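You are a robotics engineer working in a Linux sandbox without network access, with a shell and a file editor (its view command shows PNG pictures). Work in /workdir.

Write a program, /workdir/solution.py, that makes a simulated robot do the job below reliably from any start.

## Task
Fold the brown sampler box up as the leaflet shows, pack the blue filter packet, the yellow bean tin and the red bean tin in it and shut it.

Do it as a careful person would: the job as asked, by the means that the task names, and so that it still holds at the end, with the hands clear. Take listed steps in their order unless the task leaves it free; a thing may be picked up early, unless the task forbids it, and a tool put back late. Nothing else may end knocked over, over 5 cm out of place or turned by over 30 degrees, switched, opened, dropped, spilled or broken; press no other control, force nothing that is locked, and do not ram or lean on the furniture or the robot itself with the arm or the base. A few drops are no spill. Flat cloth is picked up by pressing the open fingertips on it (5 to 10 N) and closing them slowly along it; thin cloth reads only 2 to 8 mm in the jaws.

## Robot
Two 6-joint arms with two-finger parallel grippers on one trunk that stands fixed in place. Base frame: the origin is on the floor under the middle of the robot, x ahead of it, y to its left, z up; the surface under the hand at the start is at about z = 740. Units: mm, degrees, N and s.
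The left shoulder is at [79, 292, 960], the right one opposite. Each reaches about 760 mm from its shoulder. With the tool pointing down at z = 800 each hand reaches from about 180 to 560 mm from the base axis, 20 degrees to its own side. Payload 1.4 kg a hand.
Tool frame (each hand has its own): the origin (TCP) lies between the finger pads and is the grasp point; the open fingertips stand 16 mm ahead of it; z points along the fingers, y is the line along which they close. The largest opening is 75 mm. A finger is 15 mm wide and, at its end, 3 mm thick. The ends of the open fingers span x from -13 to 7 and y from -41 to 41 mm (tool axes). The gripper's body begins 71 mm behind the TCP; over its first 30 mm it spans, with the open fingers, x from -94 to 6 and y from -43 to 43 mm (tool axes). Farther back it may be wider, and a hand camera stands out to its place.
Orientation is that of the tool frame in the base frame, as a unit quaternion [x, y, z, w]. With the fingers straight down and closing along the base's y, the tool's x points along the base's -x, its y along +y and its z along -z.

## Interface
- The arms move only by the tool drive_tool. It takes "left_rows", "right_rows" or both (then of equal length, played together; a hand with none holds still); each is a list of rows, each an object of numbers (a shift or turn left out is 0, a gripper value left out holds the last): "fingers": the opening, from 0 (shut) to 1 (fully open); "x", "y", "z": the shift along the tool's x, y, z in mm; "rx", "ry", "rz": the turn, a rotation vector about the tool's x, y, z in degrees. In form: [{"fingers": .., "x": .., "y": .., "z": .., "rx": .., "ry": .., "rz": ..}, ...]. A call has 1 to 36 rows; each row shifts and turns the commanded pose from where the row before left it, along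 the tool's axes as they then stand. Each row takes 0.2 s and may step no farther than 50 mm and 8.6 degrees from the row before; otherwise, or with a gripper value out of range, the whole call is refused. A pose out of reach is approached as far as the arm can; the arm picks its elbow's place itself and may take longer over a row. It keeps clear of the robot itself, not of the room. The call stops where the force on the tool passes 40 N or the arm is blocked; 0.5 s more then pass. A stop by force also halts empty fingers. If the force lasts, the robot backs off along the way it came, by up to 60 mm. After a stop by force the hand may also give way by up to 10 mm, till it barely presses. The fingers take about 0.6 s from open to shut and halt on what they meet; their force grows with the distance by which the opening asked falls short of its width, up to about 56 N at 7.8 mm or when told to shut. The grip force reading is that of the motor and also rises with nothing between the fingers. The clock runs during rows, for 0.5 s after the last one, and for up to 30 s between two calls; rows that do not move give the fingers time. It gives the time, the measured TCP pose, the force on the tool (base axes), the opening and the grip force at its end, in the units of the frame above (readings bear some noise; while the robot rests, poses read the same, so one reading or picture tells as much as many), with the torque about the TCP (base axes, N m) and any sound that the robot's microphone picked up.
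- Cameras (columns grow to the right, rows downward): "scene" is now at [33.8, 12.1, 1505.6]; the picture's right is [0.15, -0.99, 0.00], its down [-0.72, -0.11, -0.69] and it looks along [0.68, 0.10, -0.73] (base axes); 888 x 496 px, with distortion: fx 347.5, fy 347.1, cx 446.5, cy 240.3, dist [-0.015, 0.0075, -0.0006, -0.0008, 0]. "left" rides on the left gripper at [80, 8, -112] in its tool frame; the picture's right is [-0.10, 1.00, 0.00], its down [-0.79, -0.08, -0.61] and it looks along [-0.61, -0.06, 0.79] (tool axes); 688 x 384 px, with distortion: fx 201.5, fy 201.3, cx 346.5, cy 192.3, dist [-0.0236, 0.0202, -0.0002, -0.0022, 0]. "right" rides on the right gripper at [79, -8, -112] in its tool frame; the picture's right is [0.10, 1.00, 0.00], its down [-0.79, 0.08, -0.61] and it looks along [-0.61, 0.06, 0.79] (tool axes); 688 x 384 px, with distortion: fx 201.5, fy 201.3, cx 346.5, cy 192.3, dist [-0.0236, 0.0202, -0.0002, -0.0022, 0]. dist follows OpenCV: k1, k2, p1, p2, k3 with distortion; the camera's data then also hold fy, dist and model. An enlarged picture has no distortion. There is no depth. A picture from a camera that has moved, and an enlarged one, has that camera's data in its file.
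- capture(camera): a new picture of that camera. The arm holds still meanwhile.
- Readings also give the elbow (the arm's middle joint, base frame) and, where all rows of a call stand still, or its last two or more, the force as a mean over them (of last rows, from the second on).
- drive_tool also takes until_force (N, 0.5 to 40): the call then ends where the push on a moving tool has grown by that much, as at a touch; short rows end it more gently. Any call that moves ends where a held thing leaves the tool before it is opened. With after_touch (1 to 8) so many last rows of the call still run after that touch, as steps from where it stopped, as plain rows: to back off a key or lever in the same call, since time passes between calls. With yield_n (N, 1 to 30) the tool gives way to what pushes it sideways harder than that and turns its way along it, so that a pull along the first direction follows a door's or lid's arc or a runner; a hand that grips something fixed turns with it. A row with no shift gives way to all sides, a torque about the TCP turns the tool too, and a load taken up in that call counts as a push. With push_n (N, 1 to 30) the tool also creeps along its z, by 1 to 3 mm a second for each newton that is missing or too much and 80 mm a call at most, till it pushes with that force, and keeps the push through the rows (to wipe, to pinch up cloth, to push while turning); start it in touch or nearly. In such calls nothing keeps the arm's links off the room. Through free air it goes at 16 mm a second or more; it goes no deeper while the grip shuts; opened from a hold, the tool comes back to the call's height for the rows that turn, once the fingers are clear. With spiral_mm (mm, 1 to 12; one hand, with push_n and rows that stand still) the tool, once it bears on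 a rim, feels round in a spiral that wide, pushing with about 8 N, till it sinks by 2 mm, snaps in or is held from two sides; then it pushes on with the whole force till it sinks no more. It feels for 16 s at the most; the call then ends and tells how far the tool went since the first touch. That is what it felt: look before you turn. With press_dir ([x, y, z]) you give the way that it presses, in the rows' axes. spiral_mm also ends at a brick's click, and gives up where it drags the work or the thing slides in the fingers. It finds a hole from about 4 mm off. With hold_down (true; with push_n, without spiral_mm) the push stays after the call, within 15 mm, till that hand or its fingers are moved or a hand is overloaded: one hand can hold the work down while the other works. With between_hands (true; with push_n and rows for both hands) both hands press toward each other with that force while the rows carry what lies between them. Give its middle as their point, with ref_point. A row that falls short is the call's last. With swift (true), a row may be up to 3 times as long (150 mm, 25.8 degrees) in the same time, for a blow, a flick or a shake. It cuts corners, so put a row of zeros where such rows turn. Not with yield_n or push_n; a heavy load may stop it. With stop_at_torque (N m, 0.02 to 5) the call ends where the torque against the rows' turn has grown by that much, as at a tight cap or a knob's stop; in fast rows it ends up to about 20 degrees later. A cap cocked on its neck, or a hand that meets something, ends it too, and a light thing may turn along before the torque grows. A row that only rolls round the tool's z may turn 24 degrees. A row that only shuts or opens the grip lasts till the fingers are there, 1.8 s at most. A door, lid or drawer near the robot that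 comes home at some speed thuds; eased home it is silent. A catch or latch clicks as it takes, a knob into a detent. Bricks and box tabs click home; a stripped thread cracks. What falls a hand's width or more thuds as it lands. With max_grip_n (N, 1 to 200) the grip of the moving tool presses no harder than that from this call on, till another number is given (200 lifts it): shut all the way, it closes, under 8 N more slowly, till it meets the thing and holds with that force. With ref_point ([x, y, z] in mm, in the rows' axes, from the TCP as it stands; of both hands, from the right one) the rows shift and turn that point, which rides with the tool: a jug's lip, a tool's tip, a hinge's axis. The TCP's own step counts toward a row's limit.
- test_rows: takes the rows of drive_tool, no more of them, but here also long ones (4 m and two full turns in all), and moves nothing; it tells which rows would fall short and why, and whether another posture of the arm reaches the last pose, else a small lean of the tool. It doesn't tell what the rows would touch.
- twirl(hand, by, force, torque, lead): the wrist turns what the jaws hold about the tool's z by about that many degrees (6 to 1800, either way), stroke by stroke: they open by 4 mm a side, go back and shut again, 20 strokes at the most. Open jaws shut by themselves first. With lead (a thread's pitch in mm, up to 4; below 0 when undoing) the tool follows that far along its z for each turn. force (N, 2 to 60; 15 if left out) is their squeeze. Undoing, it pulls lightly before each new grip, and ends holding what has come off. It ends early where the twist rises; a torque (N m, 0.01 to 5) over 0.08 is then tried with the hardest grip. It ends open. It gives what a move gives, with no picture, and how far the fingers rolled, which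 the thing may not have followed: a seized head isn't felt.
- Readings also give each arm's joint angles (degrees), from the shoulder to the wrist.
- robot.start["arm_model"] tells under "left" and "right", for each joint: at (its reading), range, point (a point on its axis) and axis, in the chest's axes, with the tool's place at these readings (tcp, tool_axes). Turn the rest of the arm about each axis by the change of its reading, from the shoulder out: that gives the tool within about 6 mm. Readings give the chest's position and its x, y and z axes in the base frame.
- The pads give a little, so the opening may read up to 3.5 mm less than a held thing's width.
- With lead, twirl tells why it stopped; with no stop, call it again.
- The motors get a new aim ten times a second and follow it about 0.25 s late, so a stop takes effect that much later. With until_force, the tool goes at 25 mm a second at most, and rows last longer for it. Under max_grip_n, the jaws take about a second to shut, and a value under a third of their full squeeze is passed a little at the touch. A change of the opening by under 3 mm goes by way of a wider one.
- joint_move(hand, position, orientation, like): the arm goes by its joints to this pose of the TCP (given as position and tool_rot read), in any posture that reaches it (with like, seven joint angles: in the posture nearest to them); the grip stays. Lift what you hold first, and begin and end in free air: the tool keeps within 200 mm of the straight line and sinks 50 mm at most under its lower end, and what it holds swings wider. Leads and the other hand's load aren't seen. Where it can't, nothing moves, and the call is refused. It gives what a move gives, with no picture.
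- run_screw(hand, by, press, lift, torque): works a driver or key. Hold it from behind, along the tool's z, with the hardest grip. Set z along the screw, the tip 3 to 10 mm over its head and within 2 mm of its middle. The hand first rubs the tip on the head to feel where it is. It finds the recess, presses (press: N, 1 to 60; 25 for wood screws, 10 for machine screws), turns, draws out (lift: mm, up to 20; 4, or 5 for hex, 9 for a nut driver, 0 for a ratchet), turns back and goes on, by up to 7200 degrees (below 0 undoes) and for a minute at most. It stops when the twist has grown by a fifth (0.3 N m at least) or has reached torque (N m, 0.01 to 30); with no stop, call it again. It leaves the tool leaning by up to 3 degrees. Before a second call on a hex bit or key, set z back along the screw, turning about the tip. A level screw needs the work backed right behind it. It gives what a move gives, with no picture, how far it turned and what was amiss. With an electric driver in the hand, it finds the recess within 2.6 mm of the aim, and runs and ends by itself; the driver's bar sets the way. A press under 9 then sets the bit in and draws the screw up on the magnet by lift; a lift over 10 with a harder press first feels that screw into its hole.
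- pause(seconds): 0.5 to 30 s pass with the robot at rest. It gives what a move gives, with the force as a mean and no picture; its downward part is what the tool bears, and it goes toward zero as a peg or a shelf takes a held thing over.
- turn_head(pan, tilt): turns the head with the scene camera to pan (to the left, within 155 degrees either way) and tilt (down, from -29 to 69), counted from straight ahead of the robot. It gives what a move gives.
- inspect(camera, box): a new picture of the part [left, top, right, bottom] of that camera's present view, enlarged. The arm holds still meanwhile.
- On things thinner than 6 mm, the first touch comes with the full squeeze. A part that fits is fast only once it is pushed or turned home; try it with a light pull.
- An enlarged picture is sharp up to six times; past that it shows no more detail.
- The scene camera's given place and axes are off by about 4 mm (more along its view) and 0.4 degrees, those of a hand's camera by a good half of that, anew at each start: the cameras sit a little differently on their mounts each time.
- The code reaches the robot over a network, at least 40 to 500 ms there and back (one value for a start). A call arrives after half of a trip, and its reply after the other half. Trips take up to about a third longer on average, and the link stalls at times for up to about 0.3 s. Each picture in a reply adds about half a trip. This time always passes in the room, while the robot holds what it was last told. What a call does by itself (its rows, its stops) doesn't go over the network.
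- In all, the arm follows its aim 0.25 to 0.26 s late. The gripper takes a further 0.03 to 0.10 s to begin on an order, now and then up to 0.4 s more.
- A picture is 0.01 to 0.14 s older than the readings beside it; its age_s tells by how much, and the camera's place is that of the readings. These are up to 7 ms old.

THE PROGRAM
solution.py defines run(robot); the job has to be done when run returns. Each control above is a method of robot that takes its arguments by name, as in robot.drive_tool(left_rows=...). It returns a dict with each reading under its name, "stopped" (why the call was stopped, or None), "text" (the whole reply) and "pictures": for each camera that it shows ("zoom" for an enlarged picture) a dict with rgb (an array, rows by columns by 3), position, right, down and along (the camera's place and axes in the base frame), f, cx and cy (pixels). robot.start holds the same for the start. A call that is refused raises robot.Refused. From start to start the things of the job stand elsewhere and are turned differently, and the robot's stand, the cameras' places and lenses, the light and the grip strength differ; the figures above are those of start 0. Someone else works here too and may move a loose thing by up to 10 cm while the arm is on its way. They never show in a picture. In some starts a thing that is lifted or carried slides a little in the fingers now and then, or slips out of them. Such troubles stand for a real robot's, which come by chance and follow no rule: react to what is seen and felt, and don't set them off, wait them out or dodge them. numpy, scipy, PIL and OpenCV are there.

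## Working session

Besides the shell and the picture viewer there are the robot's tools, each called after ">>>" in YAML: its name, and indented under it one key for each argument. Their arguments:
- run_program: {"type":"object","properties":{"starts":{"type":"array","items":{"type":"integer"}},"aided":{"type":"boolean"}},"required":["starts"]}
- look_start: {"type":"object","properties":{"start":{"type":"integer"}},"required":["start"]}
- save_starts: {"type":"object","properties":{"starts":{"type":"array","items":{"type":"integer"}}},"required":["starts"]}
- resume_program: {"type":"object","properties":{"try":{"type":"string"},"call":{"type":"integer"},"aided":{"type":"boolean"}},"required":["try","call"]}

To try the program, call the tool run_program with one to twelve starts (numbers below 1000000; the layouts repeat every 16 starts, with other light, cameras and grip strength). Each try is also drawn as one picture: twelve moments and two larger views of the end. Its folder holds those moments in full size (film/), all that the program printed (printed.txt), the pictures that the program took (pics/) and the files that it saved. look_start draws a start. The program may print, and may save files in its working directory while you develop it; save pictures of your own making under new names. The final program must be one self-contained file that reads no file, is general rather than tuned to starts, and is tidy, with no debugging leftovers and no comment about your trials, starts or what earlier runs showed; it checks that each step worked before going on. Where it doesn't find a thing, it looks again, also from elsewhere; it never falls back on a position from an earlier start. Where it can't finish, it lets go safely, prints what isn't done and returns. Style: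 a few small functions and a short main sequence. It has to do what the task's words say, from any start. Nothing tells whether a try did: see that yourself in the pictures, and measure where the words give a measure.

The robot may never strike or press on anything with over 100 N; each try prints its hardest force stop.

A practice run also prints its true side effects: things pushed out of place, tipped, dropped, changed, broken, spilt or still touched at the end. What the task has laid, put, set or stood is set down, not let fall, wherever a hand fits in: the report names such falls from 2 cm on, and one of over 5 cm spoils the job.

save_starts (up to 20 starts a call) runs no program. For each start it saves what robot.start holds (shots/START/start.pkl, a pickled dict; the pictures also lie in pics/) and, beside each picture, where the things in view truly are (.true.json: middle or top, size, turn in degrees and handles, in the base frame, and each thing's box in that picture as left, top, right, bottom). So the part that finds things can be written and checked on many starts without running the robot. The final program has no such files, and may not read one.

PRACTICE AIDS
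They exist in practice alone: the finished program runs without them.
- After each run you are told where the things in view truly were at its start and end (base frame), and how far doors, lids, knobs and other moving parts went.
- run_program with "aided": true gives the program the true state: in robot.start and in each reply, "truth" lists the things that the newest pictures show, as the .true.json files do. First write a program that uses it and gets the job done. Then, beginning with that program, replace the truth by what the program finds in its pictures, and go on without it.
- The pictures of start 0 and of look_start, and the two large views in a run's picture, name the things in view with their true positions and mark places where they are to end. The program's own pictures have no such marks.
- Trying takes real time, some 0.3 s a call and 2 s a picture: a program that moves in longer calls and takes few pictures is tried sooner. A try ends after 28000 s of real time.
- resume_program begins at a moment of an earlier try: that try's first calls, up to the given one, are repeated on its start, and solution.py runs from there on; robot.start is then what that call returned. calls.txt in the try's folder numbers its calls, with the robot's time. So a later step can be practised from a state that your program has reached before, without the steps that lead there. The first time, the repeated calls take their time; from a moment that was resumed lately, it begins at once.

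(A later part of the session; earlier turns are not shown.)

```bash
cd /workdir/src; cat b_model.py; cat b_sight.py
```

```text
# ---------------------------------------------------------------- the shapes of the things

CARD = 2.8
LABEL = np.array([[(20.5 * cos(angle), 20.5 * sin(angle), 20) for angle in range(0, 360, 15)]])  # on a tin
PACKET = np.array([[(26, 36, z), (-26, 36, z), (-26, -36, z), (26, -36, z)] for z in range(0, 19, 3)])  # in slices
Panel = namedtuple("Panel", "parent crease outline")


def cut_panels():
    """Each panel's parent, a frame on the crease between them, and its outline, all on the flat blank."""
    def panel(parent, x, y, heading, outline):
        return Panel(parent, pose_of(rz(heading), [x, y, CARD / 2]), np.array(outline, float))

    def across(parent, y, *half):
        return panel(parent, 0, y, 90 * np.sign(y), [*half, *[(-a, b) for a, b in half[::-1]]])

    panels = {"floor": across(None, 0, (86.5, 91.5), (86.5, -91.5)),
              "front wall": across("floor", 91.5, (87.6, 144.5), (87.6, 91.5)),
              "wall top": across("front wall", 144.5, (83.5, 151.5), (83.5, 144.5)),
              "inner wall": across("wall top", 151.5, (81, 201.8), (83.5, 151.5)),
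              "back wall": across("floor", -91.5, (86.5, -91.5), (86.5, -144.6)),
              "lid": across("back wall", -144.6, (82.7, -144.6), (82.7, -316.5)),
              "lid flap": across("lid", -316.5, (77, -316.5), (65.5, -360.6))}
    wall = np.array([(86.5, 88.2), (139.4, 88.2), (139.4, -88.2), (86.5, -88.2)])
    ear = np.array([(89.8, 147.3), (128, 147.3), (137.7, 127.5), (137.7, 88.2), (89.8, 88.2)])
    wing = np.array([(82, -150.6), (91, -152.3), (99.7, -158), (108.7, -168), (117.7, -182), (126.7, -199.6),
                     (126.7, -292), (82, -309.3)])
    tab = np.array([(31.5, 204.6), (63, 204.6), (64.7, 201.8), (30, 201.8)])
    for side, s in (("near", -1), ("far", 1)):
        panels[side + " wall"] = panel("floor", 86.5 * s, 0, 90 - 90 * s, wall * [s, 1])
        panels[side + " front ear"] = panel(side + " wall", 0, 88.2, 90, ear * [s, 1])
        panels[side + " back ear"] = panel(side + " wall", 0, -88.2, -90, ear * [s, -1])
        panels[side + " wing"] = panel("lid", 82 * s, 0, 90 - 90 * s, wing * [s, 1])
        panels[side + " tab"] = panel("inner wall", 0, 201.4, 90, tab * [s, 1])
    return panels


PANELS = cut_panels()


@lru_cache(1000)
def bent(name, angle):
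    """What bending its crease does to a panel; the bend takes up a little of the card."""
    crease = PANELS[name].crease
    return crease @ pose_of(ry(-angle), ry(-angle) @ [-abs(angle) / 60, 0, 0]) @ inv(crease)


def panel_poses(box, angles):
    """What takes each panel from the flat blank to its place in the folded box."""
    poses = {None: box}
    for name, panel in PANELS.items():
        poses[name] = poses[panel.parent] @ bent(name, angles[name])
    return np.array([poses[name] for name in PANELS])


def cut_rim():
    """Short pieces of the rims of all panels, running anticlockwise round each face.

    Each has its panel's number, that of the panel whose crease it lies on (or 0), its face, and its two ends.
    """
    outlines, pieces = [panel.outline.astype("f4") for panel in PANELS.values()], []
    for number, outline in enumerate(outlines):
        outline = outline[::int(np.sign(cv2.contourArea(outline, True)))]
        for a, b in zip(outline, np.roll(outline, -1, axis=0)):
            points, outward = np.linspace(a, b, round(1.5 * norm(b - a) ** 0.5) + 1), (b - a)[::-1] * [1, -1] / norm(b - a)
            for p, q in zip(points, points[1:]):
                joint = max([max(number, other) for other, polygon in enumerate(outlines)
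                             if cv2.pointPolygonTest(polygon, tuple((p + q) / 2 + 1.5 * outward), False) > 0], default=0)
                pieces += [(number, joint, 1, [(*p, CARD, 1), (*q, CARD, 1)]), (number, joint, -1, [(*q, 0, 1), (*p, 0, 1)])]
    return np.array(pieces, dtype=[("panel", int), ("joint", int), ("face", int), ("ends", float, (2, 4))])


def placed(poses, rim):
    return rim["ends"] @ poses[:, :3].transpose(0, 2, 1)[rim["panel"]]


RIM = cut_rim()
OUTLINES = np.array([np.c_[np.pad(outline, ((0, 8 - len(outline)), (0, 0)), "edge"), [CARD / 2] * 8]
                     for _, _, outline in PANELS.values()])


def panel_corners(poses):
    return OUTLINES @ poses[:, :3, :3].transpose(0, 2, 1) + poses[:, None, :3, 3]


def hidden(poses, points):
    """Which points lie behind a panel, as seen from the origin."""
    corners, normals = panel_corners(poses), poses[:, :3, 2]
    sides = np.cross(corners, np.roll(corners, -1, axis=1))
    sides *= np.sign((sides.sum(1) * corners[:, 0]).sum(1))[:, None, None]
    depths = (normals * corners[:, 0]).sum(1)[:, None]
    behind = (normals @ points.T - depths) * np.sign(depths) > 0.3
    return (behind & (sides @ points.T >= 0).all(1)).any(0)


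def visible_rim(box, angles):
    """The pieces of rim that show from the origin, and for each the side on which its panel ends, or 0."""
    poses = panel_poses(box, angles)
    rim = RIM[(RIM["joint"] == 0) | (np.array([angles[name] for name in PANELS])[RIM["joint"]] * RIM["face"] < -30)]
    ends, faces = placed(poses, rim), poses[rim["panel"], :3, 2] * rim["face"][:, None]
    points, cuts = ends.mean(1), np.cross(ends[:, 1] - ends[:, 0], faces)
    shown = (points[:, 2] > 30 + norm(points[:, :2], axis=1) / 2.5) & ~hidden(poses, points)
    return rim[shown], (np.sign((cuts * points).sum(1)) - np.sign((faces * points).sum(1)))[shown] / 2

# ---------------------------------------------------------------- pictures

def camera_pose(picture):
    u, _, v = np.linalg.svd(np.column_stack([picture["right"], picture["down"], picture["along"]]))
    return pose_of(u @ v, picture["position"])


def project(picture, points):
    """The pixels of points that are given in the camera's frame."""
    x, y = np.moveaxis(points[..., :2] / np.maximum(points[..., 2:], 1), -1, 0)
    if "dist" in picture:
        (k1, k2, p1, p2, k3), r2 = picture["dist"], np.minimum(x * x + y * y, 9)
        radial = 1 + r2 * (k1 + r2 * (k2 + r2 * k3))
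        x, y = x * radial + 2 * p1 * x * y + p2 * (r2 + 2 * x * x), y * radial + p1 * (r2 + 2 * y * y) + 2 * p2 * x * y
    return np.stack([x * picture["f"] + picture["cx"], y * picture.get("fy", picture["f"]) + picture["cy"]], -1)


def sample(image, pixels):
    columns, rows = (np.atleast_2d(pixels[..., axis]).astype("f4") for axis in (0, 1))
    return cv2.remap(image, columns, rows, cv2.INTER_LINEAR)


def filled(shape, polygons):
    image = np.zeros(shape, "f4")
    for polygon in np.round(polygons[np.isfinite(polygons[:, 0, 0])] * 8).astype("i4"):
        cv2.fillConvexPoly(image, polygon, 1, shift=3)
    return image


class Sight:
    """A picture, prepared for comparing it with the box and the goods. Panels whose angle is NaN are left out.

    Its tone tells how much more orange than the card a pixel is: wood has about 0.5, grey -0.5 and blue -1.
    Its hue is about 0 for the first two of these, above for red and below for yellow.
    """

    def __init__(self, picture, camera, card_tone):
        self.picture, self.eye, self.from_base = picture, camera[:3, 3], inv(camera)
        smooth = cv2.GaussianBlur(picture["rgb"].astype("f4"), (0, 0), 0.8)
        red, green, blue = np.moveaxis(np.log(smooth + 8), 2, 0)
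        self.tone, self.hue = red - blue - float(card_tone), 0.55 * red + 0.45 * blue - green
        self.light = np.log(smooth.mean(2) + 20)
        self.known = 1 - cv2.dilate(cv2.erode((self.tone < -0.28).astype("f4"), np.ones((3, 3))), np.ones((9, 9)))
        wood = np.clip((self.tone - 0.1) / 0.3, 0, 1)
        self.card = (1 - 2 * wood) * self.known
        inland = 1 - cv2.dilate(wood, np.ones((3, 3)))
        self.slopes = np.dstack([*(cv2.GaussianBlur(slope, (0, 0), 0.7) / 0.1 for slope in np.gradient(wood)),
                                 *(slope * inland / 0.03 for slope in np.gradient(self.light))])
        self.support = 0

    def from_above(self, image, xs, ys, z=TABLE):
        """An image of the picture's size, redrawn on a level grid."""
        grid = np.stack(np.meshgrid(xs, ys, [z], indexing="ij"), -1)[:, :, 0]
        return sample(image, project(self.picture, apply(self.from_base, grid)))

    def tone_of_blank(self, box):
        """The tone where the flat blank lies; its darker places may be hidden by the robot."""
        points = apply(self.from_base @ box, [(x, y, CARD) for x in range(-70, 71, 10) for y in range(-300, 180, 10)])
        tone, light = (sample(image, project(self.picture, points)) for image in (self.tone, self.light))
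        return np.median(tone[light >= np.percentile(light, 97) - 0.3])

    def search(self, image, polygons, pose, reach, turns, pitch=3, contrast=1):
        """How well, and in which pose near this one, a shape's silhouette best covers the image's bright parts.

        With contrast 1 only the step across the silhouette's rim counts, with 0 only its area.
        """
        def silhouette(turned):
            rays = apply(turned, polygons) - self.eye
            return (self.eye + rays * (z - self.eye[2]) / rays[..., 2:] - pose[:3, 3])[..., 1::-1] / pitch

        z, poses = pose[2, 3] + np.nanmin(polygons[..., 2]), [pose @ pose_of(rz(turn), 0) for turn in turns]
        half, steps = int(np.nanmax(np.abs([silhouette(turned) for turned in poses]))) + 15 // pitch, reach // pitch
        span = pitch * np.arange(-half - steps, half + steps + 1)
        view, matches = self.from_above(image, pose[0, 3] + span, pose[1, 3] + span, z), []
        for turned in poses:
            shape = filled((2 * half + 1,) * 2, silhouette(turned) + half)
            pattern = shape - contrast * cv2.blur(shape, (27 // pitch,) * 2)
            _, best, _, at = cv2.minMaxLoc(cv2.matchTemplate(view, pattern, cv2.TM_CCORR))
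            matches.append((best / np.vdot(shape, pattern), shifted(turned, pitch * np.r_[at[1] - steps, at[0] - steps, 0])))
        return max(matches, key=lambda match: match[0])

    def find_box(self, box, angles, reach, turns):
        return self.search(self.card, panel_corners(panel_poses(np.eye(4), angles)), box, reach, turns)

    def find_tin(self, name, place, reach):
        """Search for the pale label in a tin's coloured lid."""
        colour = np.clip((self.hue - np.median(self.hue)) * (3 if "red" in name else -4), 0, 1) * (self.tone > 0)
        return self.search(-colour, LABEL, self.search(-colour, LABEL, place, reach, [0])[1], 6, [0], 1)

    def find_packet(self, walls, place, reach):
        """Search for the packet's blue body, which these walls may hide in part."""
        in_sight = 1 - filled(self.tone.shape, project(self.picture, apply(self.from_base, walls)))
        blue = np.clip((-0.55 - self.tone) / 0.3, 0, 1) - np.clip((self.tone + 0.2) / 0.3, 0, 1) * in_sight
        for reach, turns, pitch in ((reach, range(-90, 90, 6), 3), (15, range(-9, 10, 3), 1), (4, range(-2, 3), 1)):
            match, place = self.search(blue, PACKET, place, reach, turns, pitch, 0)
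        return match, place

    def pixels(self, box, angles, rim):
        return project(self.picture, placed(panel_poses(self.from_base @ box, angles), rim))

    def edges(self, box, angles, offsets, mask):
        """The visible rim, its pixels and normals, and how much of an edge lies at each offset from it."""
        rim, sides = visible_rim(self.from_base @ box, angles)
        ends = self.pixels(box, angles, rim)
        normals = (ends[:, 1] - ends[:, 0])[:, ::-1] * [-1, 1]
        normals /= norm(normals, axis=1)[:, None] + 1e-9
        points = ends.mean(1)[:, None] + offsets[:, None] * normals[:, None]
        wood, light = np.einsum("pokc,pc->kpo", sample(self.slopes, points).reshape(*points.shape, 2), normals[:, ::-1])
        steep = np.maximum(wood * sides[:, None], 0) + abs(light)
        weights = sample(mask, ends.mean(1)).T * np.where(sides, 1, 0.5)[:, None]
        return rim, points, normals, (steep / (steep + 1) - 0.25) * weights

    def unexplained(self, box, angles):
        """Where the picture shows neither the robot nor a rim of the box's known panels."""
        ends = self.pixels(box, angles, visible_rim(self.from_base @ box, angles)[0])
        return cv2.polylines(self.known.copy(), ends.round().astype("i4"), False, 0, 3)

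    def score(self, box, angles, mask):
        """How well the box's rims lie on edges of the picture, and its silhouette on card."""
        corners = project(self.picture, panel_corners(panel_poses(self.from_base @ box, angles)))
        return (self.edges(box, angles, np.array([-0.7, 0, 0.7]), mask)[3].max(1).sum()
                + 0.005 * np.vdot(self.card, filled(self.card.shape, corners)))

    def snap(self, state, spreads, reaches):
        """The state, a function of some values with these spreads, whose rims lie best on the nearest edges."""
        def misses(values):
            return ((self.pixels(*state(values), rim).mean(1) - targets) * normals).sum(1)

        values, stiffness = np.zeros(len(spreads)), np.diag(1.0 / np.square(spreads))
        for reach in reaches:
            offsets = np.arange(-reach, reach + 0.1, 0.25 if reach < 5 else 1)
            rim, points, normals, strength = self.edges(*state(values), offsets, self.known)
            targets, weights = points[np.arange(len(rim)), strength.argmax(1)], np.maximum(strength.max(1), 0)
            miss, change = misses(values), 0 * values
            slopes = np.column_stack([(misses(values + step) - miss) / 0.01 for step in 0.01 * np.eye(len(values))])
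            for width in max(0.5, reach / 6) * np.array([6, 3, 2, 1, 1, 1]):
                weighted = slopes.T * weights / (1 + ((miss + slopes @ change) / width) ** 2)
                change = -np.linalg.solve(weighted @ slopes + stiffness, weighted @ miss + stiffness @ values)
            values = values + change
        self.support = ((abs(miss) < 1) & (weights > 0.1)).sum() / max(100, sample(self.known, targets).sum())
        return state(values)

    def true_camera(self, box, angles, spreads, reaches):
        """Where the camera really is, going by the box, which stands as given."""
        seen, _ = self.snap(lambda values: (box @ twist(values), angles), spreads, reaches)
        return box @ inv(self.from_base @ seen)


# ---------------------------------------------------------------- reading the box's state

def varied(box, angles, names):
    """The box's state as a function of its shift and turn on the table and of changes of the named angles."""
    return lambda values: (box @ pose_of(rz(values[2]), [*values[:2], 0]),
                           angles | {name: angles[name] + change for name, change in zip(names, values[3:])})


def climb(score, angles, names, steps):
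    """The nearby angles with the best score, sought along each named one with ever shorter steps."""
    best = score(angles)
    for step, name, sign in product(steps, names, (1, -1)):
        while (trial := score(moved := angles | {name: angles[name] + sign * step})) > best:
            angles, best = moved, trial
    return angles


def guesses(name):
    """Angles that a panel and those which move with it may have after it was worked on."""
    if name == "front wall":
        return [{name: a, "wall top": 0.45 * b, "inner wall": 0.55 * b} for a in range(0, 91, 6) for b in range(20, 181, 20)]
    if name == "inner wall":
        return [{"wall top": 0.2 * a, name: 0.8 * a} for a in range(0, 45, 2)]
    if name == "lid":
        return [{"back wall": a, name: b} for a in range(0, 91, 10) for b in range(0, 91, 10)]
    return [{name: a} for a in np.arange(-60 if "ear" in name else 0, 110, 2)]


PRIOR=[.15,25]
def track(sight, box, last, names, reach=30, turn=6):
    """The box's state in the picture, given its last one and which panels may have moved since, parents first."""
    loose = [key for name in names for key in guesses(name)[0]]
    angles = last | dict.fromkeys(loose, np.nan)
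    sight.match, box = sight.find_box(box, angles, reach, np.arange(-turn, turn + 1, 1.5))
    box, _ = sight.snap(varied(box, angles, []), [10, 10, 3], (6, 4, 2.5))
    for name in names:
        def score(trial):
            return sight.score(box, trial, mask) - PRIOR[0] * min(PRIOR[1], abs(trial[name] - last[name]))

        mask, choices = sight.unexplained(box, angles), guesses(name)
        angles = max((angles | guess for guess in choices), key=score)
        if len(choices[0]) > 1:
            angles = climb(score, angles, choices[0], (5, 5, 2.5, 2.5, 1))
    return sight.snap(varied(box, angles, loose), [3, 3, 1] + [3] * len(loose), (2.5, 1.5))
```

```bash
cd /workdir/src; sed -n 1,340p c_steps.py
```

```text
# ---------------------------------------------------------------- holding and carrying the box

DOWN = (0, 0, -1)
Flap = namedtuple("Flap", "x y heading length")  # a place on a crease, the way and the length of the panel beyond it
FLAPS = {"near wall": Flap(-86.5, -55, 180, 53), "far wall": Flap(86.5, -60, 0, 53),
         "near wing": Flap(-82, -265, 180, 44.7), "far wing": Flap(82, -268, 0, 44.7),
         "lid flap": Flap(-20, -316.5, -90, 44.1), "inner wall": Flap(-45, 148, 90, 56.2)}


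def crease(box, flap):
    """A frame on a crease: x along the flat panel, away from the crease, and z up."""
    return box @ pose_of(rz(flap.heading), [flap.x, flap.y, 0])


def along(distance, angle):
    """The point (x, z) of a panel at this distance from its crease when it is bent up by the angle."""
    return np.array([distance * cos(angle), distance * sin(angle) + CARD / 2])


def astride(frame, facing, point, roll=0, offset=0, depth=0, lean=0):
    """A tool pose that closes across a crease, its camera to the side `facing` and rolled about the crease.

    The middle of the fingertips lies `offset` inside of the point (x, z) and `depth` beyond it.
    """
    out, z = np.array([cos(roll), 0, sin(roll)]), np.array([sin(roll), 0, -cos(roll)])
    return frame @ tool([point[0], 0, point[1]] - offset * out + depth * z, z, [0, facing, 0], lean)


def hover(bot, scene, hand, pose, height):
    """Go to above a pose, and make sure that the box has not been moved meanwhile."""
    bot.let_go(hand)
    bot.travel(hand, pose, height)
    if not scene.unmoved():
        raise Trouble("the box has moved")


def press_on(bot, scene, hand, pose, press, corner=TIP):
    """Keep the box still by pressing the shut fingertips on it."""
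    behind = shifted(raised(pose, 6), -85 * pose[:3, 2])
    bot.let_go(hand)
    bot.travel(hand, shifted(behind, [-20, 50 * SIDE[hand], 0]), pose[2, 3] - TABLE + 80)
    bot.go(**{hand: [0, behind, raised(pose, 6)]}, grip=FULL_GRIP)
    bot.go(**{hand: aim(raised(pose, bot.land(hand, pose)), (0, 0, -press), corner)})
    bot.arms[hand].holding = "press"


def hold(bot, scene, hand, spot, tilt):
    """Press on a spot of the flat card, leaning away from the other hand."""
    side, corner = SIDE[hand], (7, 0, 16)
    if bot.arms[hand].holding != spot:
        press_on(bot, scene, hand, scene.box @ tool(spot, [0, -side * sin(tilt), -cos(tilt)], [0, side, 0], at=corner),
                 20, corner)
        bot.arms[hand].holding = spot


def hold_front(bot, scene):
    """Keep the box still by clamping its finished front wall in the left hand."""
    def pose():
        return astride(crease(scene.box, Flap(35, 91.5, 90, 53)), 1, (-3.5, 20), lean=-15)

    if bot.arms["left"].holding == "clamp":
        return
    hover(bot, scene, "left", pose(), 90)
    bot.go(left=[aim(raised(pose(), 50), width=35), pose(), 0], grip=FULL_GRIP)
    if not 5 < bot.width("left") < 13:
        raise Trouble("the front wall is not in the fingers")
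    bot.go(left=aim(pose(), (0, 0, -19)))
    bot.arms["left"].holding = "clamp"


def slide(bot, scene, hand, place):
    """Take the box, which is clamped in the hand, to another place on the table."""
    grip, (far, angle) = inv(scene.box) @ bot.goal(hand), apart(scene.box, place)
    bot.go(**{hand: [box @ grip for box in between(scene.box, place, int(max(far / 15, angle / 3)) + 1)]}, step=40)
    scene.box = place


def stands_at(scene, place):
    far, angle = apart(scene.box, place)
    return far < 28 and angle < 6


# ---------------------------------------------------------------- walls, wings and flap

def best_facing(arm, poses):
    """The side for the camera that leaves most room for the poses which `poses(facing)` gives."""
    return max((1, -1), key=lambda facing: min(arm.room(arm.within_reach(pose)) for pose in poses(facing)))


def pinch(bot, scene, name, flap):
    """Start a flat panel on its way up: nip its edge against a finger pressed on the card, and roll the hand."""
    hand, press = "left" if name == "inner wall" else "right", (0, 0, -20)

    def start(facing):
        edge = along(flap.length, scene.bend(name))
        return astride(crease(scene.box, flap), facing, (edge[0] + 7, 0), -2.2, 37.5)

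    bot.park(OTHER[hand])
    facing = best_facing(bot.arms[hand], lambda f: [astride(crease(scene.box, flap), f, (u, 0), roll)
                                                    for u, roll in ((25, 0), (10, 35))])
    hover(bot, scene, hand, start(facing), 70)
    pose, frame, edge = start(facing), crease(scene.box, flap), along(flap.length, scene.bend(name))
    bot.go(**{hand: [aim(raised(pose, edge[1] + 25), width=75), raised(pose, 7)]}, grip=FULL_GRIP)
    bot.go(**{hand: aim(raised(pose, bot.land(hand, pose)), press)})
    bot.go(**{hand: flap.length - 8}, grip=12)
    finger = np.array([0, -facing * (bot.width(hand) / 2 + 2), 16])
    pivot = apply(inv(frame) @ bot.pose(hand), finger)[[0, 2]]
    inside, rise, most = edge[0] - bot.width(hand) - 2, max(0, edge[1] - 2.5), 30 if scene.bend(name) < 3 else 35
    way = []
    for roll in np.linspace(0, most, int(np.ceil(most / 8)) + 1)[1:]:
        pad = np.array([inside - rise * sin(roll), CARD / 2 + rise * cos(roll)])
        ahead = pad @ [cos(roll), sin(roll)]
        gap = np.sqrt(max(0, ahead ** 2 - pad @ pad + flap.length ** 2)) - ahead
        way.append(aim(astride(frame, facing, pivot, roll, -gap / 2 - 1), press, finger))
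    bot.go(**{hand: way}, grip=12, turn=8.4)
    away = [aim(astride(frame, facing, pivot, most, -gap / 2), (0, 0, -8), finger, 75),
            astride(frame, facing, pivot + [-4, 8], most, -39), astride(frame, facing, pivot + [-4, 14], 15, -39),
            astride(frame, facing, pivot + [0, 70], 0, -25)]
    bot.go(**{hand: away}, grip=FULL_GRIP)
    scene.look(name)


def loosen(bot, scene, name, flap, angle=21):
    repeat(bot, scene, f"lifting the {name}", lambda: scene.bend(name) > angle, lambda: pinch(bot, scene, name, flap), 10)


def clamp(bot, scene, name, flap, facing):
    """Take a loosened panel by its edge and turn it upright."""
    hand, angle = "right", scene.bend(name)

    def gap(a):
        return (depth * sin(90 - tilt - a) + CARD) / cos(90 - tilt - a)

    def pose(a, deep):
        return astride(crease(scene.box, flap), facing, along(flap.length, a), -tilt, gap(a) / 2, deep)

    for tilt in np.minimum(np.clip(70 - angle, -20, 15), (15, 10, 5)):
        depth = min(24, (along(flap.length, angle)[1] - 4) / cos(tilt))
        if bot.arms[hand].room(pose(angle, depth)) > 0:
            break
    bot.park("left")
    hover(bot, scene, hand, pose(angle, depth), 80)
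    bot.go(right=[aim(pose(angle, -8), width=abs(gap(angle)) + 24), pose(angle, depth)], grip=FULL_GRIP)
    bot.go(right=0, grip=25)
    upright = astride(crease(scene.box, flap), facing, along(flap.length, 90) + [0, 3], depth=depth)
    bot.go(right=[raised(pose(a, depth), 2) for a in np.linspace(angle, 90 - tilt, 4)[1:]] + [upright], step=8)
    bot.go(right=0, grip=FULL_GRIP)
    if bot.width(hand) < 1.2:
        raise Trouble(f"the {name} is not in the fingers")


def bring_home(bot, scene):
    """Take the blank by a side wall to where both hands can work on it."""
    arm, name = bot.arms["right"], "near wall" if scene.box[0, 3] > 350 else "far wall"

    def room(flap, facing):
        return min(arm.room(astride(crease(box, flap), facing, (u, z), roll))
                   for box, u, z, roll in ((scene.box, 35, 10, -15), (scene.box, 10, 0, 35), (scene.home, 0, 30, 0)))

    flap, facing = max(((FLAPS[name]._replace(y=y), facing) for y in (-55, -25, 25, 55) for facing in (1, -1)),
                       key=lambda choice: min(room(*choice), 12))
    loosen(bot, scene, name, flap)
    clamp(bot, scene, name, flap, facing)
    slide(bot, scene, "right", scene.home)
    bot.go(right=[raised(bot.goal("right"), -3), 45, 45, raised(bot.goal("right"), 60)])
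    scene.look(name)


def fold(bot, scene, name, facing, spot, most, press, dwell):
    """Bend a panel far past upright and keep it there for a while, so that it springs back to upright."""
    flap, opening = FLAPS[name], 28
    reach, finger = flap.length - 15, (0, -facing * opening / 2, 16)

    def push(angle, inward=0, down=0):
        face = along(reach, angle) + CARD / 2 * np.array([sin(angle), -cos(angle)])
        return aim(astride(frame, facing, face, 0, opening / 2), frame[:3, :3] @ [-inward, 0, -down], finger)

    loosen(bot, scene, name, flap)
    clamp(bot, scene, name, flap, facing)
    bot.go(right=raised(bot.goal("right"), -3))
    scene.glance(name)
    frame = crease(scene.box, flap)
    hold(bot, scene, "left", spot, 35)
    bot.go(right=aim(astride(frame, facing, along(reach, 90)), width=opening), grip=FULL_GRIP)
    bot.go(right=[push(110, 5, 1), push(130, 4.5, 3), push(148, 4, 5), push(most, press / 3.5, press)], step=8)
    if dwell:
        bot.call("pause", seconds=dwell)
    bot.go(right=[push(angle) for angle in np.linspace(most, 100, 4)[1:]]
           + [astride(frame, facing, along(reach + rise, 90)) for rise in (0, 60)], step=20)
    bot.let_go("left")
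    scene.look(name)


# ---------------------------------------------------------------- ears and front wall

# The hand, the signs of the ear's corner, the least and the most that the hand turns with the ear, and its lean.
EARS = {"far front ear": ("left", 1, 1, -10, 120, -12), "near front ear": ("left", -1, 1, 28, 105, 0),
        "near back ear": ("right", -1, -1, 10, 105, -15), "far back ear": ("right", 1, -1, -10, 120, 0)}


def turn_ear(bot, scene, name):
    """Swing an ear far inward between the open fingers. Drawing a front ear down rights its side wall."""
    hand, sx, sy, least, most, lean = EARS[name]

    def way(angle):
        return np.array([-sx * sin(angle), sy * cos(angle), 0])

    def at(angle, width=None, z=25, force=0, radius=50):
        pose = tool([sx * 86.5, sy * 88.2, z] + radius * way(angle), DOWN, sx * way(np.clip(angle - 5, least, most)), lean)
        return aim(scene.box @ pose, scene.box[:3, :3] @ way(angle + 90) * force, width=width)

    if hand == "left":
        hold(bot, scene, "right", (0, -50, 3), 38)
    else:
        hold_front(bot, scene)
    start = scene.bend(name)
    hover(bot, scene, hand, at(start).pose, 95)
    bot.go(**{hand: [at(start, 38, 75), at(start)]}, step=20, grip=FULL_GRIP)
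    swing = [at(angle, width, force=1.5)
             for angle, width in ((15, None), (35, None), (55, 20), (75, 12), (95, 12), (115, None)) if angle > start]
    swing += ([at(132, 17, 28, 2, 55), at(147, None, 32, 2.3, 62)] if sx > 0 else
              [at(132, 16, 25, 2.5, 51), at(152, None, 25, 3, 52)])
    bot.go(**{hand: swing}, step=12)
    bot.call("pause", seconds=12)
    bot.go(**{hand: [at(130, None, 28, 0, 54), at(110, None, 32, 0, 48), at(93, None, 36, 0, 45)]}, step=20)
    if "front" in name:
        bot.go(**{hand: 0}, grip=8)
        bot.go(**{hand: at(93, None, 18, 0, 45)}, step=6)
    bot.go(**{hand: [20, 20, at(93, None, 95)]}, grip=FULL_GRIP)
    scene.look(name, "far wall" if sx > 0 else "near wall")


FRONT = Flap(0, 91.5, 90, 53)


def jaws(frame, point, tilt, width, finger, force=(0, 0)):
    """A waypoint of the left hand at the front wall, with its outer (1) or inner (-1) fingertip at the point."""
    return aim(astride(frame, 1, point, -tilt, finger * width / 2, lean=-15), frame[:3, :3] @ [force[0], 0, force[1]],
               width=width)


def over_front(scene, offset, tilt):
    """The front wall's crease, corrected by the height that was felt with a steeply tilted hand."""
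    return raised(crease(scene.box, FRONT), offset * min(1, 0.35 + tilt / 50))


def on_inner_wall(scene, offset, *stations):
    """A way for the inner fingertip on the inner wall, while the outer one backs the upright front wall.

    Each station gives the bends of wall top and inner wall, the fingertip's distance from the crease between
    them, the hand's tilt, and the force outward and upward.
    """
    def toward(angle):
        return np.array([-sin(angle), cos(angle)])

    way = []
    for top, inner, distance, tilt, gap, *force in np.vstack([np.linspace(a, b, 4)[1:]
                                                         for a, b in zip(stations, stations[1:])]):
        point = [gap, 54.4] + 7 * toward(top) + distance * toward(top + inner) + CARD / 2 * toward(top + inner - 90)
        width = max(19 * (tilt > 20), (gap + CARD / 2 - point[0]) / cos(tilt))
        way.append(jaws(over_front(scene, offset, tilt), point, tilt, 3.3 * round(width / 3.3 + 0.2), -1, force))
    return way


def raise_front(bot, scene, offset):
    """Get under the loosened inner wall, raise the front wall with it and start the wall top over."""
    def under(radius, angle, width):
        return aim(astride(over_front(scene, offset, 50), 1, along(radius, angle), -50, -width / 2 - 3, lean=-15),
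                   width=width)

    angle = scene.bend("inner wall")
    radius = 53.5 + 53.4 * cos(angle) - (53.4 * sin(angle) - 8) / 1.5
    bot.go(left=[under(120, 3.3, 0), under(radius + 2, 4, 0), under(radius + 1, 12, 0), under(radius, 22, 0),
                 under(radius, 34, 0)], step=8)
    if bot.miss("left") > 10:
        raise Trouble("the fingers did not get under the inner wall")
    bot.go(left=[under(radius, 48, 0)] + [under(radius, a, 20) for a in (62, 76, 88)], step=12)
    if scene.variant == "A":
        bot.go(left=[under(radius - 1, 72, 20), under(radius - 4, 58, 20)] + [under(69, a, 20) for a in (52, 66, 80, 94)], step=12)
        bot.go(left=on_inner_wall(scene, offset, (5, 15, 11, 50, 0, -2, -2), (12, 28, 11, 50, 0, -3.8, -3.2), (35, 28, 10, 48, 0, -3.2, -6.2)), step=4)
        bot.go(left=on_inner_wall(scene, offset, (35, 28, 10, 48, 0, -3.2, -6.2), (55, 32, 9, 42, 1, -0.6, -11), (45, 25, 9, 40, 4, -1.4, -3.8), (62, 32, 9, 38, 2, 0, -12)), step=4)
    else:
        bot.go(left=on_inner_wall(scene, offset, (0, 3, 36, 50, 0, 0, 0), (10, 18, 36, 50, 0, -2.5, -1), (28, 34, 32, 46, 1, -1.5, -4), (42, 44, 25, 42, 2, 1, -6)), step=6)
        bot.go(left=on_inner_wall(scene, offset, (42, 44, 25, 42, 2, 1, -6), (52, 42, 16, 39, 2, 3, -9), (62, 36, 10, 38, 2, 3, -12)), step=4)


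def raise_front_again(bot, scene, offset):
    """Push a front wall that has sprung back upright again, by its outer face."""
    frame, start = over_front(scene, offset, 40), scene.angles["front wall"] - 14
    way = [jaws(frame, along(50, angle), 40, 26, 1, (-2 * (angle > start), 0)) for angle in np.linspace(start, 86, 5)]
    bot.go(left=[raised(way[0].pose, 20)] + way, step=8)
    bot.go(left=jaws(frame, (3, 53), 40, 26, 1, (-2, 0)), step=4)


def roll_front(bot, scene):
    """Roll the wall top and the inner wall over the ears, and squeeze till the tabs click into their slots."""
    def beyond():
        return jaws(crease(scene.box, FRONT), (124, 0), 50, 6, 1).pose

    def squeeze(height, push, width=None):
        return jaws(over_front(scene, offset, 0), (1.4, height), 0, 9.8, 1, (0, -push))._replace(width=width)

    hold(bot, scene, "right", (0, -50, 3), 38)
    hover(bot, scene, "left", beyond(), 100)
    bot.go(left=[aim(raised(beyond(), 40), width=0), raised(beyond(), 5)], grip=FULL_GRIP)
    offset, bot.clicks = bot.land("left", beyond()), 0
    (raise_front if scene.angles["front wall"] < 20 else raise_front_again)(bot, scene, offset)
    bot.go(left=on_inner_wall(scene, offset, (55, 34, 10, 38, 2, 0, -10), (85, 38, 11, 36, 2, 0, -14)), step=4)
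    bot.go(left=on_inner_wall(scene, offset, (85, 38, 11, 36, 2, 0, -14), (92, 46, 16, 24, 2, 0, -13),
                              (92, 58, 22, 12, 2, 0, -11)), step=5)
    bot.go(left=on_inner_wall(scene, offset, (92, 58, 22, 12, 2, 0, -11), (92, 68, 28, 0, 2, 0, -9),
                              (92, 78, 32, 0, 2, 0, -8), (90, 86, 35, 0, 2, 0, -7)), step=5)
    if bot.miss("left") > 14:
        raise Trouble("the inner wall does not go down")
    bot.go(left=[squeeze(20, 7, 0), 0, 0])
    for height, push, grip in ((15, 6, 6), (11, 16, 12), (7, 24, 18)):
        if bot.clicks < 2:
            bot.go(left=squeeze(height, push), grip=grip)
    bot.go(left=[28, 28, squeeze(22, 0), 45, jaws(crease(scene.box, FRONT), (22, 95), 0, 45, 1)], step=15, grip=FULL_GRIP)
    scene.look("front wall", "wall top", "inner wall")


def press_front(bot, scene):
    """Press on the top of a front wall that stands but has not clicked."""
    pose = astride(crease(scene.box, FRONT), 1, (-6, 56), lean=-15)
    press_on(bot, scene, "left", pose, 24)
    bot.let_go("left")
    scene.look("front wall", "wall top", "inner wall")


def lock_front(bot, scene):
    if not front_stands(scene):
        roll_front(bot, scene)
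    if front_stands(scene) and bot.clicks < 2:
        press_front(bot, scene)


def front_stands(scene):
    return scene.angles["front wall"] > 84 and scene.bend("inner wall") > 168
```

```bash
cd /workdir/src; sed -n 340,660p c_steps.py
```

```text
def move_over(bot, scene):
    """Slide the tray to the left, so that the left hand can reach the lid."""
    bot.park("right")
    hold_front(bot, scene)
    bot.go(left=raised(bot.goal("left"), 2))
    slide(bot, scene, "left", scene.second_home)
    bot.go(left=[raised(bot.goal("left"), -2), 35, 35, raised(bot.goal("left"), 75)])
    bot.arms["left"].holding = None
    scene.look()


# ---------------------------------------------------------------- back wall and lid

SLANT = (0, -sin(50), -cos(50))  # the way of the left fingers at the lid's flap


def lid_frame(back, lid):
    """A frame on the crease between back wall and lid: -y along the lid, z off its inner face."""
    return pose_of(rx(-back), [0, -91.5, CARD / 2]) @ pose_of(rx(-lid), [0, -53.1, 0])


def lift_lid(bot, scene):
    """Lift the lid off the table by its near wing, so that a finger can get behind it."""
    def pose(back, lid):
        return scene.box @ lid_frame(back, lid) @ tool([-82, -110, 20], DOWN, [0, -1, 0], -45)

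    back, lid = scene.angles["back wall"], scene.angles["lid"]
    bot.park("right")
    hold(bot, scene, "left", (0, 45, 3), 25)
    hover(bot, scene, "right", pose(back, lid), 100)
    bot.go(right=[aim(raised(pose(back, lid), 45), width=30), pose(back, lid), 0], grip=FULL_GRIP)
    if bot.width("right") < 1.2:
        raise Trouble("the wing is not in the fingers")
    bot.go(right=[pose(*angles) for angles in np.linspace((back, lid), (50, 6), 8)[1:]])
    bot.call("pause", seconds=5)
    bot.go(right=[pose(*angles) for angles in np.linspace((50, 6), (26, 1), 4)[1:]])
    bot.go(right=[24, 24, pose(26, 1) @ twist([0, 0, -50, 0, 0, 0]), raised(pose(26, 1) @ twist([0, 0, -50, 0, 0, 0]), 40)])
    scene.look("back wall", "lid")


def behind_lid(scene, back, lid, gap=0, press=0):
    """The shut fingers of the right hand at the lid's outer face, or at its upper edge while it leans back."""
    frame = lid_frame(back, lid)
    if back + lid < 90:
        point = apply(frame, [0, -172, 0]) + [0, -4.4 - gap, -30]
    else:
        point = apply(frame, [0, -142, -4.4 * sin(back + lid) - 1.4 * cos(back + lid) ** 2 - gap])
    return aim(scene.box @ tool(point, [0, sin(16), -cos(16)], [-1, 0, 0]), scene.box[:3, :3] @ frame[:3, 2] * press)


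def push_lid(bot, scene, to):
    """Get behind the lid, push the back wall upright and bend the lid over by `to`; gives the angles on the way."""
    start = np.array([scene.angles["back wall"], scene.angles["lid"]])
    hover(bot, scene, "right", behind_lid(scene, *start, 25).pose, 235 * sin(min(start.sum(), 90)) + 25)
    middle = np.array([90, max(15, start[1])])
    angles = [*np.linspace(start, middle, 8), *np.linspace(middle, (90, to), int(abs(to - middle[1]) / 7) + 1)[1:]]
    bot.go(right=[behind_lid(scene, *start, 25)._replace(width=0)], grip=FULL_GRIP)
    bot.go(right=[behind_lid(scene, *pair, 0, 1.2) for pair in angles], step=20)
    if bot.miss("right") > 14:
        raise Trouble("the lid does not follow")
    return angles


def raise_back(bot, scene):
    """Stand the back wall up, with the lid on it, long enough to crease it."""
    hold(bot, scene, "left", (0, 45, 3), 25)
    angles = push_lid(bot, scene, 15)
    bot.call("pause", seconds=15)
    bot.go(right=[behind_lid(scene, *pair) for pair in angles[::-1] if pair[0] > 50]
           + [behind_lid(scene, 45, 3, 20), raised(behind_lid(scene, 45, 3, 20).pose, 70)], step=20)
    scene.look("back wall", "lid")


def on_flap(scene, lid, flap, force=0):
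    """The shut fingers of the left hand on the outer face of the lid's flap."""
    frame = lid_frame(90, lid) @ pose_of(rx(-flap), [0, -171.9, 0])
    return aim(scene.box @ tool(apply(frame, [0, -25, 0]), SLANT, [-1, 0, 0]), scene.box[:3, :3] @ frame[:3, 2] * force)


def tuck_lid(bot, scene):
    """Bend the lid over with one hand while the other leads its flap inside the front wall."""
    flap = scene.angles["lid flap"]
    bot.park("right")
    press_on(bot, scene, "left", scene.box @ tool([0, 82, 56], SLANT, [-1, 0, 0]), 8)
    push_lid(bot, scene, 60)
    bot.arms["left"].holding = None
    bot.go(left=[bot.goal("left"), shifted(bot.goal("left"), [0, 30, 20]), shifted(on_flap(scene, 62, flap).pose, [0, 25, 0])])
    scene.glance("back wall", "lid")
    lag = np.clip(150 - lid_bend(scene), -4, 4)
    for stations in (((62, flap), (64, flap + 8), (66, 98), (68, 106), (70, 113)), [(lid, 115) for lid in range(72, 81, 2)]):
        bot.go(right=[behind_lid(scene, 90, lid + lag, 0, 2) for lid, _ in stations],
               left=[on_flap(scene, lid, bend, 2) for lid, bend in stations])
    bot.go(left=shifted(bot.goal("left"), -90 * bot.goal("left")[:3, 2]), step=15)
    bot.go(right=behind_lid(scene, 90, 84 + lag, 0, 3), step=6)
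    if bot.miss("right") > 13:
        raise Trouble("the lid does not go in")
    press_lid(bot, scene, 5, lag)


def press_lid(bot, scene, press, lag=0):
    """Press the tucked lid level with the walls, and give its creases time to set."""
    bot.go(right=behind_lid(scene, 90, 90 + lag, 0, press), step=6)
    bot.call("pause", seconds=15)
    bot.go(right=[behind_lid(scene, 90, 90, gap) for gap in (0, 15, 40, 80)], step=8)
    bot.call("pause", seconds=3)
    scene.look("back wall", "lid")


def shut_lid(bot, scene):
    if lid_bend(scene) < 168:
        return tuck_lid(bot, scene)
    hover(bot, scene, "right", behind_lid(scene, 90, 80, 25).pose, 130)
    bot.go(right=behind_lid(scene, 90, 80, 25)._replace(width=0), grip=FULL_GRIP)
    press_lid(bot, scene, 10, 1)


def lid_bend(scene):
    return scene.angles["back wall"] + scene.angles["lid"]


def lid_shut(scene):
    return scene.angles["back wall"] > 82 and lid_bend(scene) > 177


# ---------------------------------------------------------------- the goods

# Where each is to lie in the box, and the way in which the fingers close on it there.
PLACES = {"blue filter packet": (-33, 30, 90), "yellow bean tin": (43, 28, 90), "red bean tin": (0, -40, 0)}


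def grip_on(lean, tilt=0, offset=0):
    """The tool's pose on a good, in a frame under the good whose x is the way in which the fingers close."""
    height = 5 + max(0, -lean - 45) + abs(tilt) / 4
    return tool([0, offset, height], [sin(tilt), 0, -cos(tilt)], [0, 1, 0], lean)


PLAIN_GRIP = grip_on(-22)  # the wedge-shaped fingers stand evenly about their tips


def all_grips(name):
    """Ways to take a good that lies very near or very far, the plainest first."""
    choices = product((-22, -32, -40, -46, -50, -5, 10, 25), (0, -4, 4, -8, 8), (0, 4 if "tin" in name else 18))
    return [grip_on(*choice) for choice in sorted(choices, key=lambda c: abs(c[0] + 22) + 3 * abs(c[1]) + c[2])]


def room_at(bot, scene, name, pose):
    """The room that the left arm has in this pose, and that its fingers and camera have among the other goods."""
    parts = apply(pose, [[0, 42, 16], [0, -42, 16], CAMERA])
    gaps = [(norm(parts - [*other[:2], TABLE + 10], axis=1) - [40, 40, 65]).min()
            for key, other in scene.goods.items() if key != name]
    return min(bot.arms["left"].room(pose), *gaps)


def best_grasp(bot, scene, name, grips):
    """The good's frame and the first of the grips that there is room for, or None."""
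    x, y, yaw = scene.goods[name]
    places = [on_table(x, y, yaw + turn) for turn in range(0, 360, 15 if "tin" in name else 180)]
    for grip in grips:
        place = max(places, key=lambda place: room_at(bot, scene, name, place @ grip))
        if room_at(bot, scene, name, place @ grip) > 3:
            return place, grip
    return None


def draw_nearer(bot, scene, name):
    """Hook the shut fingers behind the near end of a good that lies badly for a grasp, and pull it round."""
    arm, (x, y, yaw) = bot.arms["left"], scene.goods[name]
    heading = np.degrees(np.arctan2(y - arm.base[1], x - arm.base[0]))
    yaw = heading + (50 if "tin" in name else (yaw - heading + 90) % 180 - 90)
    end = 0 if "tin" in name else 18 * np.sign(yaw - heading)
    points = apply(on_table(x, y, yaw), [[across, end, 7] for across in (52, 20, -15)])

    def poses(facing):
        return [arm.within_reach(tool(point, DOWN, rz(heading) @ [0, facing, 0], -22)) for point in points]

    way = poses(best_facing(arm, poses))
    bot.travel("left", way[0], 70)
    bot.go(left=[aim(raised(way[0], 30), width=0), *way, raised(way[-1], 60)], step=12, grip=FULL_GRIP)
    bot.park("left")
    scene.find_goods()


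def pick(bot, scene, name, grips):
    """Lift a good with the left hand, watching it on the way down; gives the grip that it took."""
    bot.let_go("left")
    for _ in range(4):
        place, grip = best_grasp(bot, scene, name, grips) or (None, None)
        if place is None:
            raise Trouble(f"the {name} is out of reach")
        bot.travel("left", place @ grip, 75)
        for height in (70, 30):
            bot.go(left=aim(raised(place @ grip, height), width=75), step=15, grip=FULL_GRIP)
            scene.look_at_good(name)
            x, y, yaw = scene.goods[name]
            if norm(place[:2, 3] - [x, y]) > 15:
                break
            place = on_table(x, y, yaw_of(place) + ("tin" not in name) * ((yaw - yaw_of(place) + 90) % 180 - 90))
        else:
            pose = raised(place @ grip, scene.floor_under(name))
            bot.go(left=[raised(pose, 25), pose], step=7)
            bot.go(left=0, grip=20)
            bot.go(left=raised(pose, 30), step=15)
            check_held(bot, name)
            return grip
    raise Trouble(f"the {name} does not stay put")


def check_held(bot, name):
    if not 44 < bot.width("left") < 60:
        raise Trouble(f"the {name} is not in the fingers")


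def put(bot, scene, name, place, grip, height):
    """Carry the held good at this height to the place, set it down and let go."""
    pose, start = place @ grip, bot.goal("left")
    bot.go(left=[raised(start, max(0, pose[2, 3] + height - start[2, 3])), raised(pose, height)], step=25)
    check_held(bot, name)
    bot.go(left=[raised(pose, 12), raised(pose, 1)], step=10)
    opening = bot.width("left") + 11
    bot.go(left=[opening, opening, raised(pose, 80)], step=20, grip=FULL_GRIP)
    scene.goods[name] = np.r_[place[:2, 3], yaw_of(place)]
    scene.look_at_good(name)


def is_aside(bot, scene, name):
    return scene.goods[name][1] > scene.row - 20 and best_grasp(bot, scene, name, [PLAIN_GRIP]) is not None


def set_aside(bot, scene, name):
    """Move a good out of the way of the folding, to a free place on the left that is in easy reach."""
    if best_grasp(bot, scene, name, all_grips(name)) is None:
        return draw_nearer(bot, scene, name)
    grip = pick(bot, scene, name, all_grips(name))
    others = np.array([good[:2] for key, good in scene.goods.items() if key != name])
    now = yaw_of(bot.goal("left") @ inv(grip))
    places = [on_table(x, scene.row, now + turn) for x in range(int(max(scene.near + 48, 320)), 600, 10)
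              if norm(others - [x, scene.row], axis=1).min() > 88 for turn in sorted(range(-150, 151, 15), key=abs)]
    place = max(places, key=lambda place: min(8, room_at(bot, scene, name, place @ grip),
                                              room_at(bot, scene, name, place @ PLAIN_GRIP)))
    put(bot, scene, name, place, grip, 30)


def is_packed(scene, name):
    x, y, _ = apply(inv(scene.box), [*scene.goods[name][:2], TABLE])
    return np.hypot(x - PLACES[name][0], y - PLACES[name][1]) < 12


def pack(bot, scene, name):
    bot.park("right")
    if best_grasp(bot, scene, name, [PLAIN_GRIP]) is None:
        return set_aside(bot, scene, name)
    pick(bot, scene, name, [PLAIN_GRIP])
    x, y, closing = PLACES[name]
    put(bot, scene, name, scene.box @ pose_of(rz(closing), [x, y, CARD]), PLAIN_GRIP, 68)


# ---------------------------------------------------------------- the job

def repeat(bot, scene, what, done, action, tries=4):
    """Do an action until the pictures show that it has worked."""
    for _ in range(tries):
        if done():
            return
        try:
            action()
        except Trouble:
            bot.back_off()
            scene.look_again()
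    if not done():
        raise GiveUp(what)


def job(bot, scene):
    def step(what, done, action, *arguments, tries=4):
        repeat(bot, scene, what, done, lambda: action(bot, scene, *arguments), tries)

    def bend(name, least, action, *arguments):
        aims = iter(least - 1.5 * np.arange(5))
        step(f"folding the {name}", lambda: scene.bend(name) > next(aims), action, name, *arguments)

    for name in sorted(PLACES, key=lambda name: norm(scene.goods[name][:2] - bot.arms["left"].base[:2])):
        step(f"setting the {name} aside", lambda: is_aside(bot, scene, name), set_aside, name, tries=6)
    step("placing the blank", lambda: stands_at(scene, scene.home), bring_home)
    bend("near wall", 88, fold, 1, (45, 55, 3), 157, 17, 18)
    bend("far wall", 88, fold, 1, (-40, 55, 3), 154, 16, 15)
    loosen(bot, scene, "inner wall", FLAPS["inner wall"], 17)
    bend("far front ear", 81, turn_ear)
    bend("near front ear", 81, turn_ear)
    step("locking the front wall", lambda: front_stands(scene), lock_front)
    bend("near back ear", 85, turn_ear)
    bend("far back ear", 85, turn_ear)
    step("moving the tray", lambda: stands_at(scene, scene.second_home), move_over)
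    bend("near wing", 88, fold, 1, (45, -162, 3), 172, 6, 1.5)
    bend("far wing", 88, fold, -1, (-50, -162, 3), 172, 6, 1.5)
    bend("lid flap", 73, fold, -1, (0, -165, 3), 161, 5, 0)
    step("lifting the lid", lambda: scene.angles["back wall"] > 12, lift_lid)
    step("raising the back wall", lambda: scene.angles["back wall"] > 32, raise_back, tries=2)
    for name in PLACES:
        step(f"packing the {name}", lambda: is_packed(scene, name), pack, name)
    step("shutting the lid", lambda: lid_shut(scene), shut_lid)


def run(robot):
    bot = Bot(robot)
    try:
        scene = Scene(bot)
        job(bot, scene)
    except (GiveUp, Trouble) as failure:
        print("Not done:", failure)
        bot.back_off()
    else:
        bot.park("right")
        bot.park("left")
```

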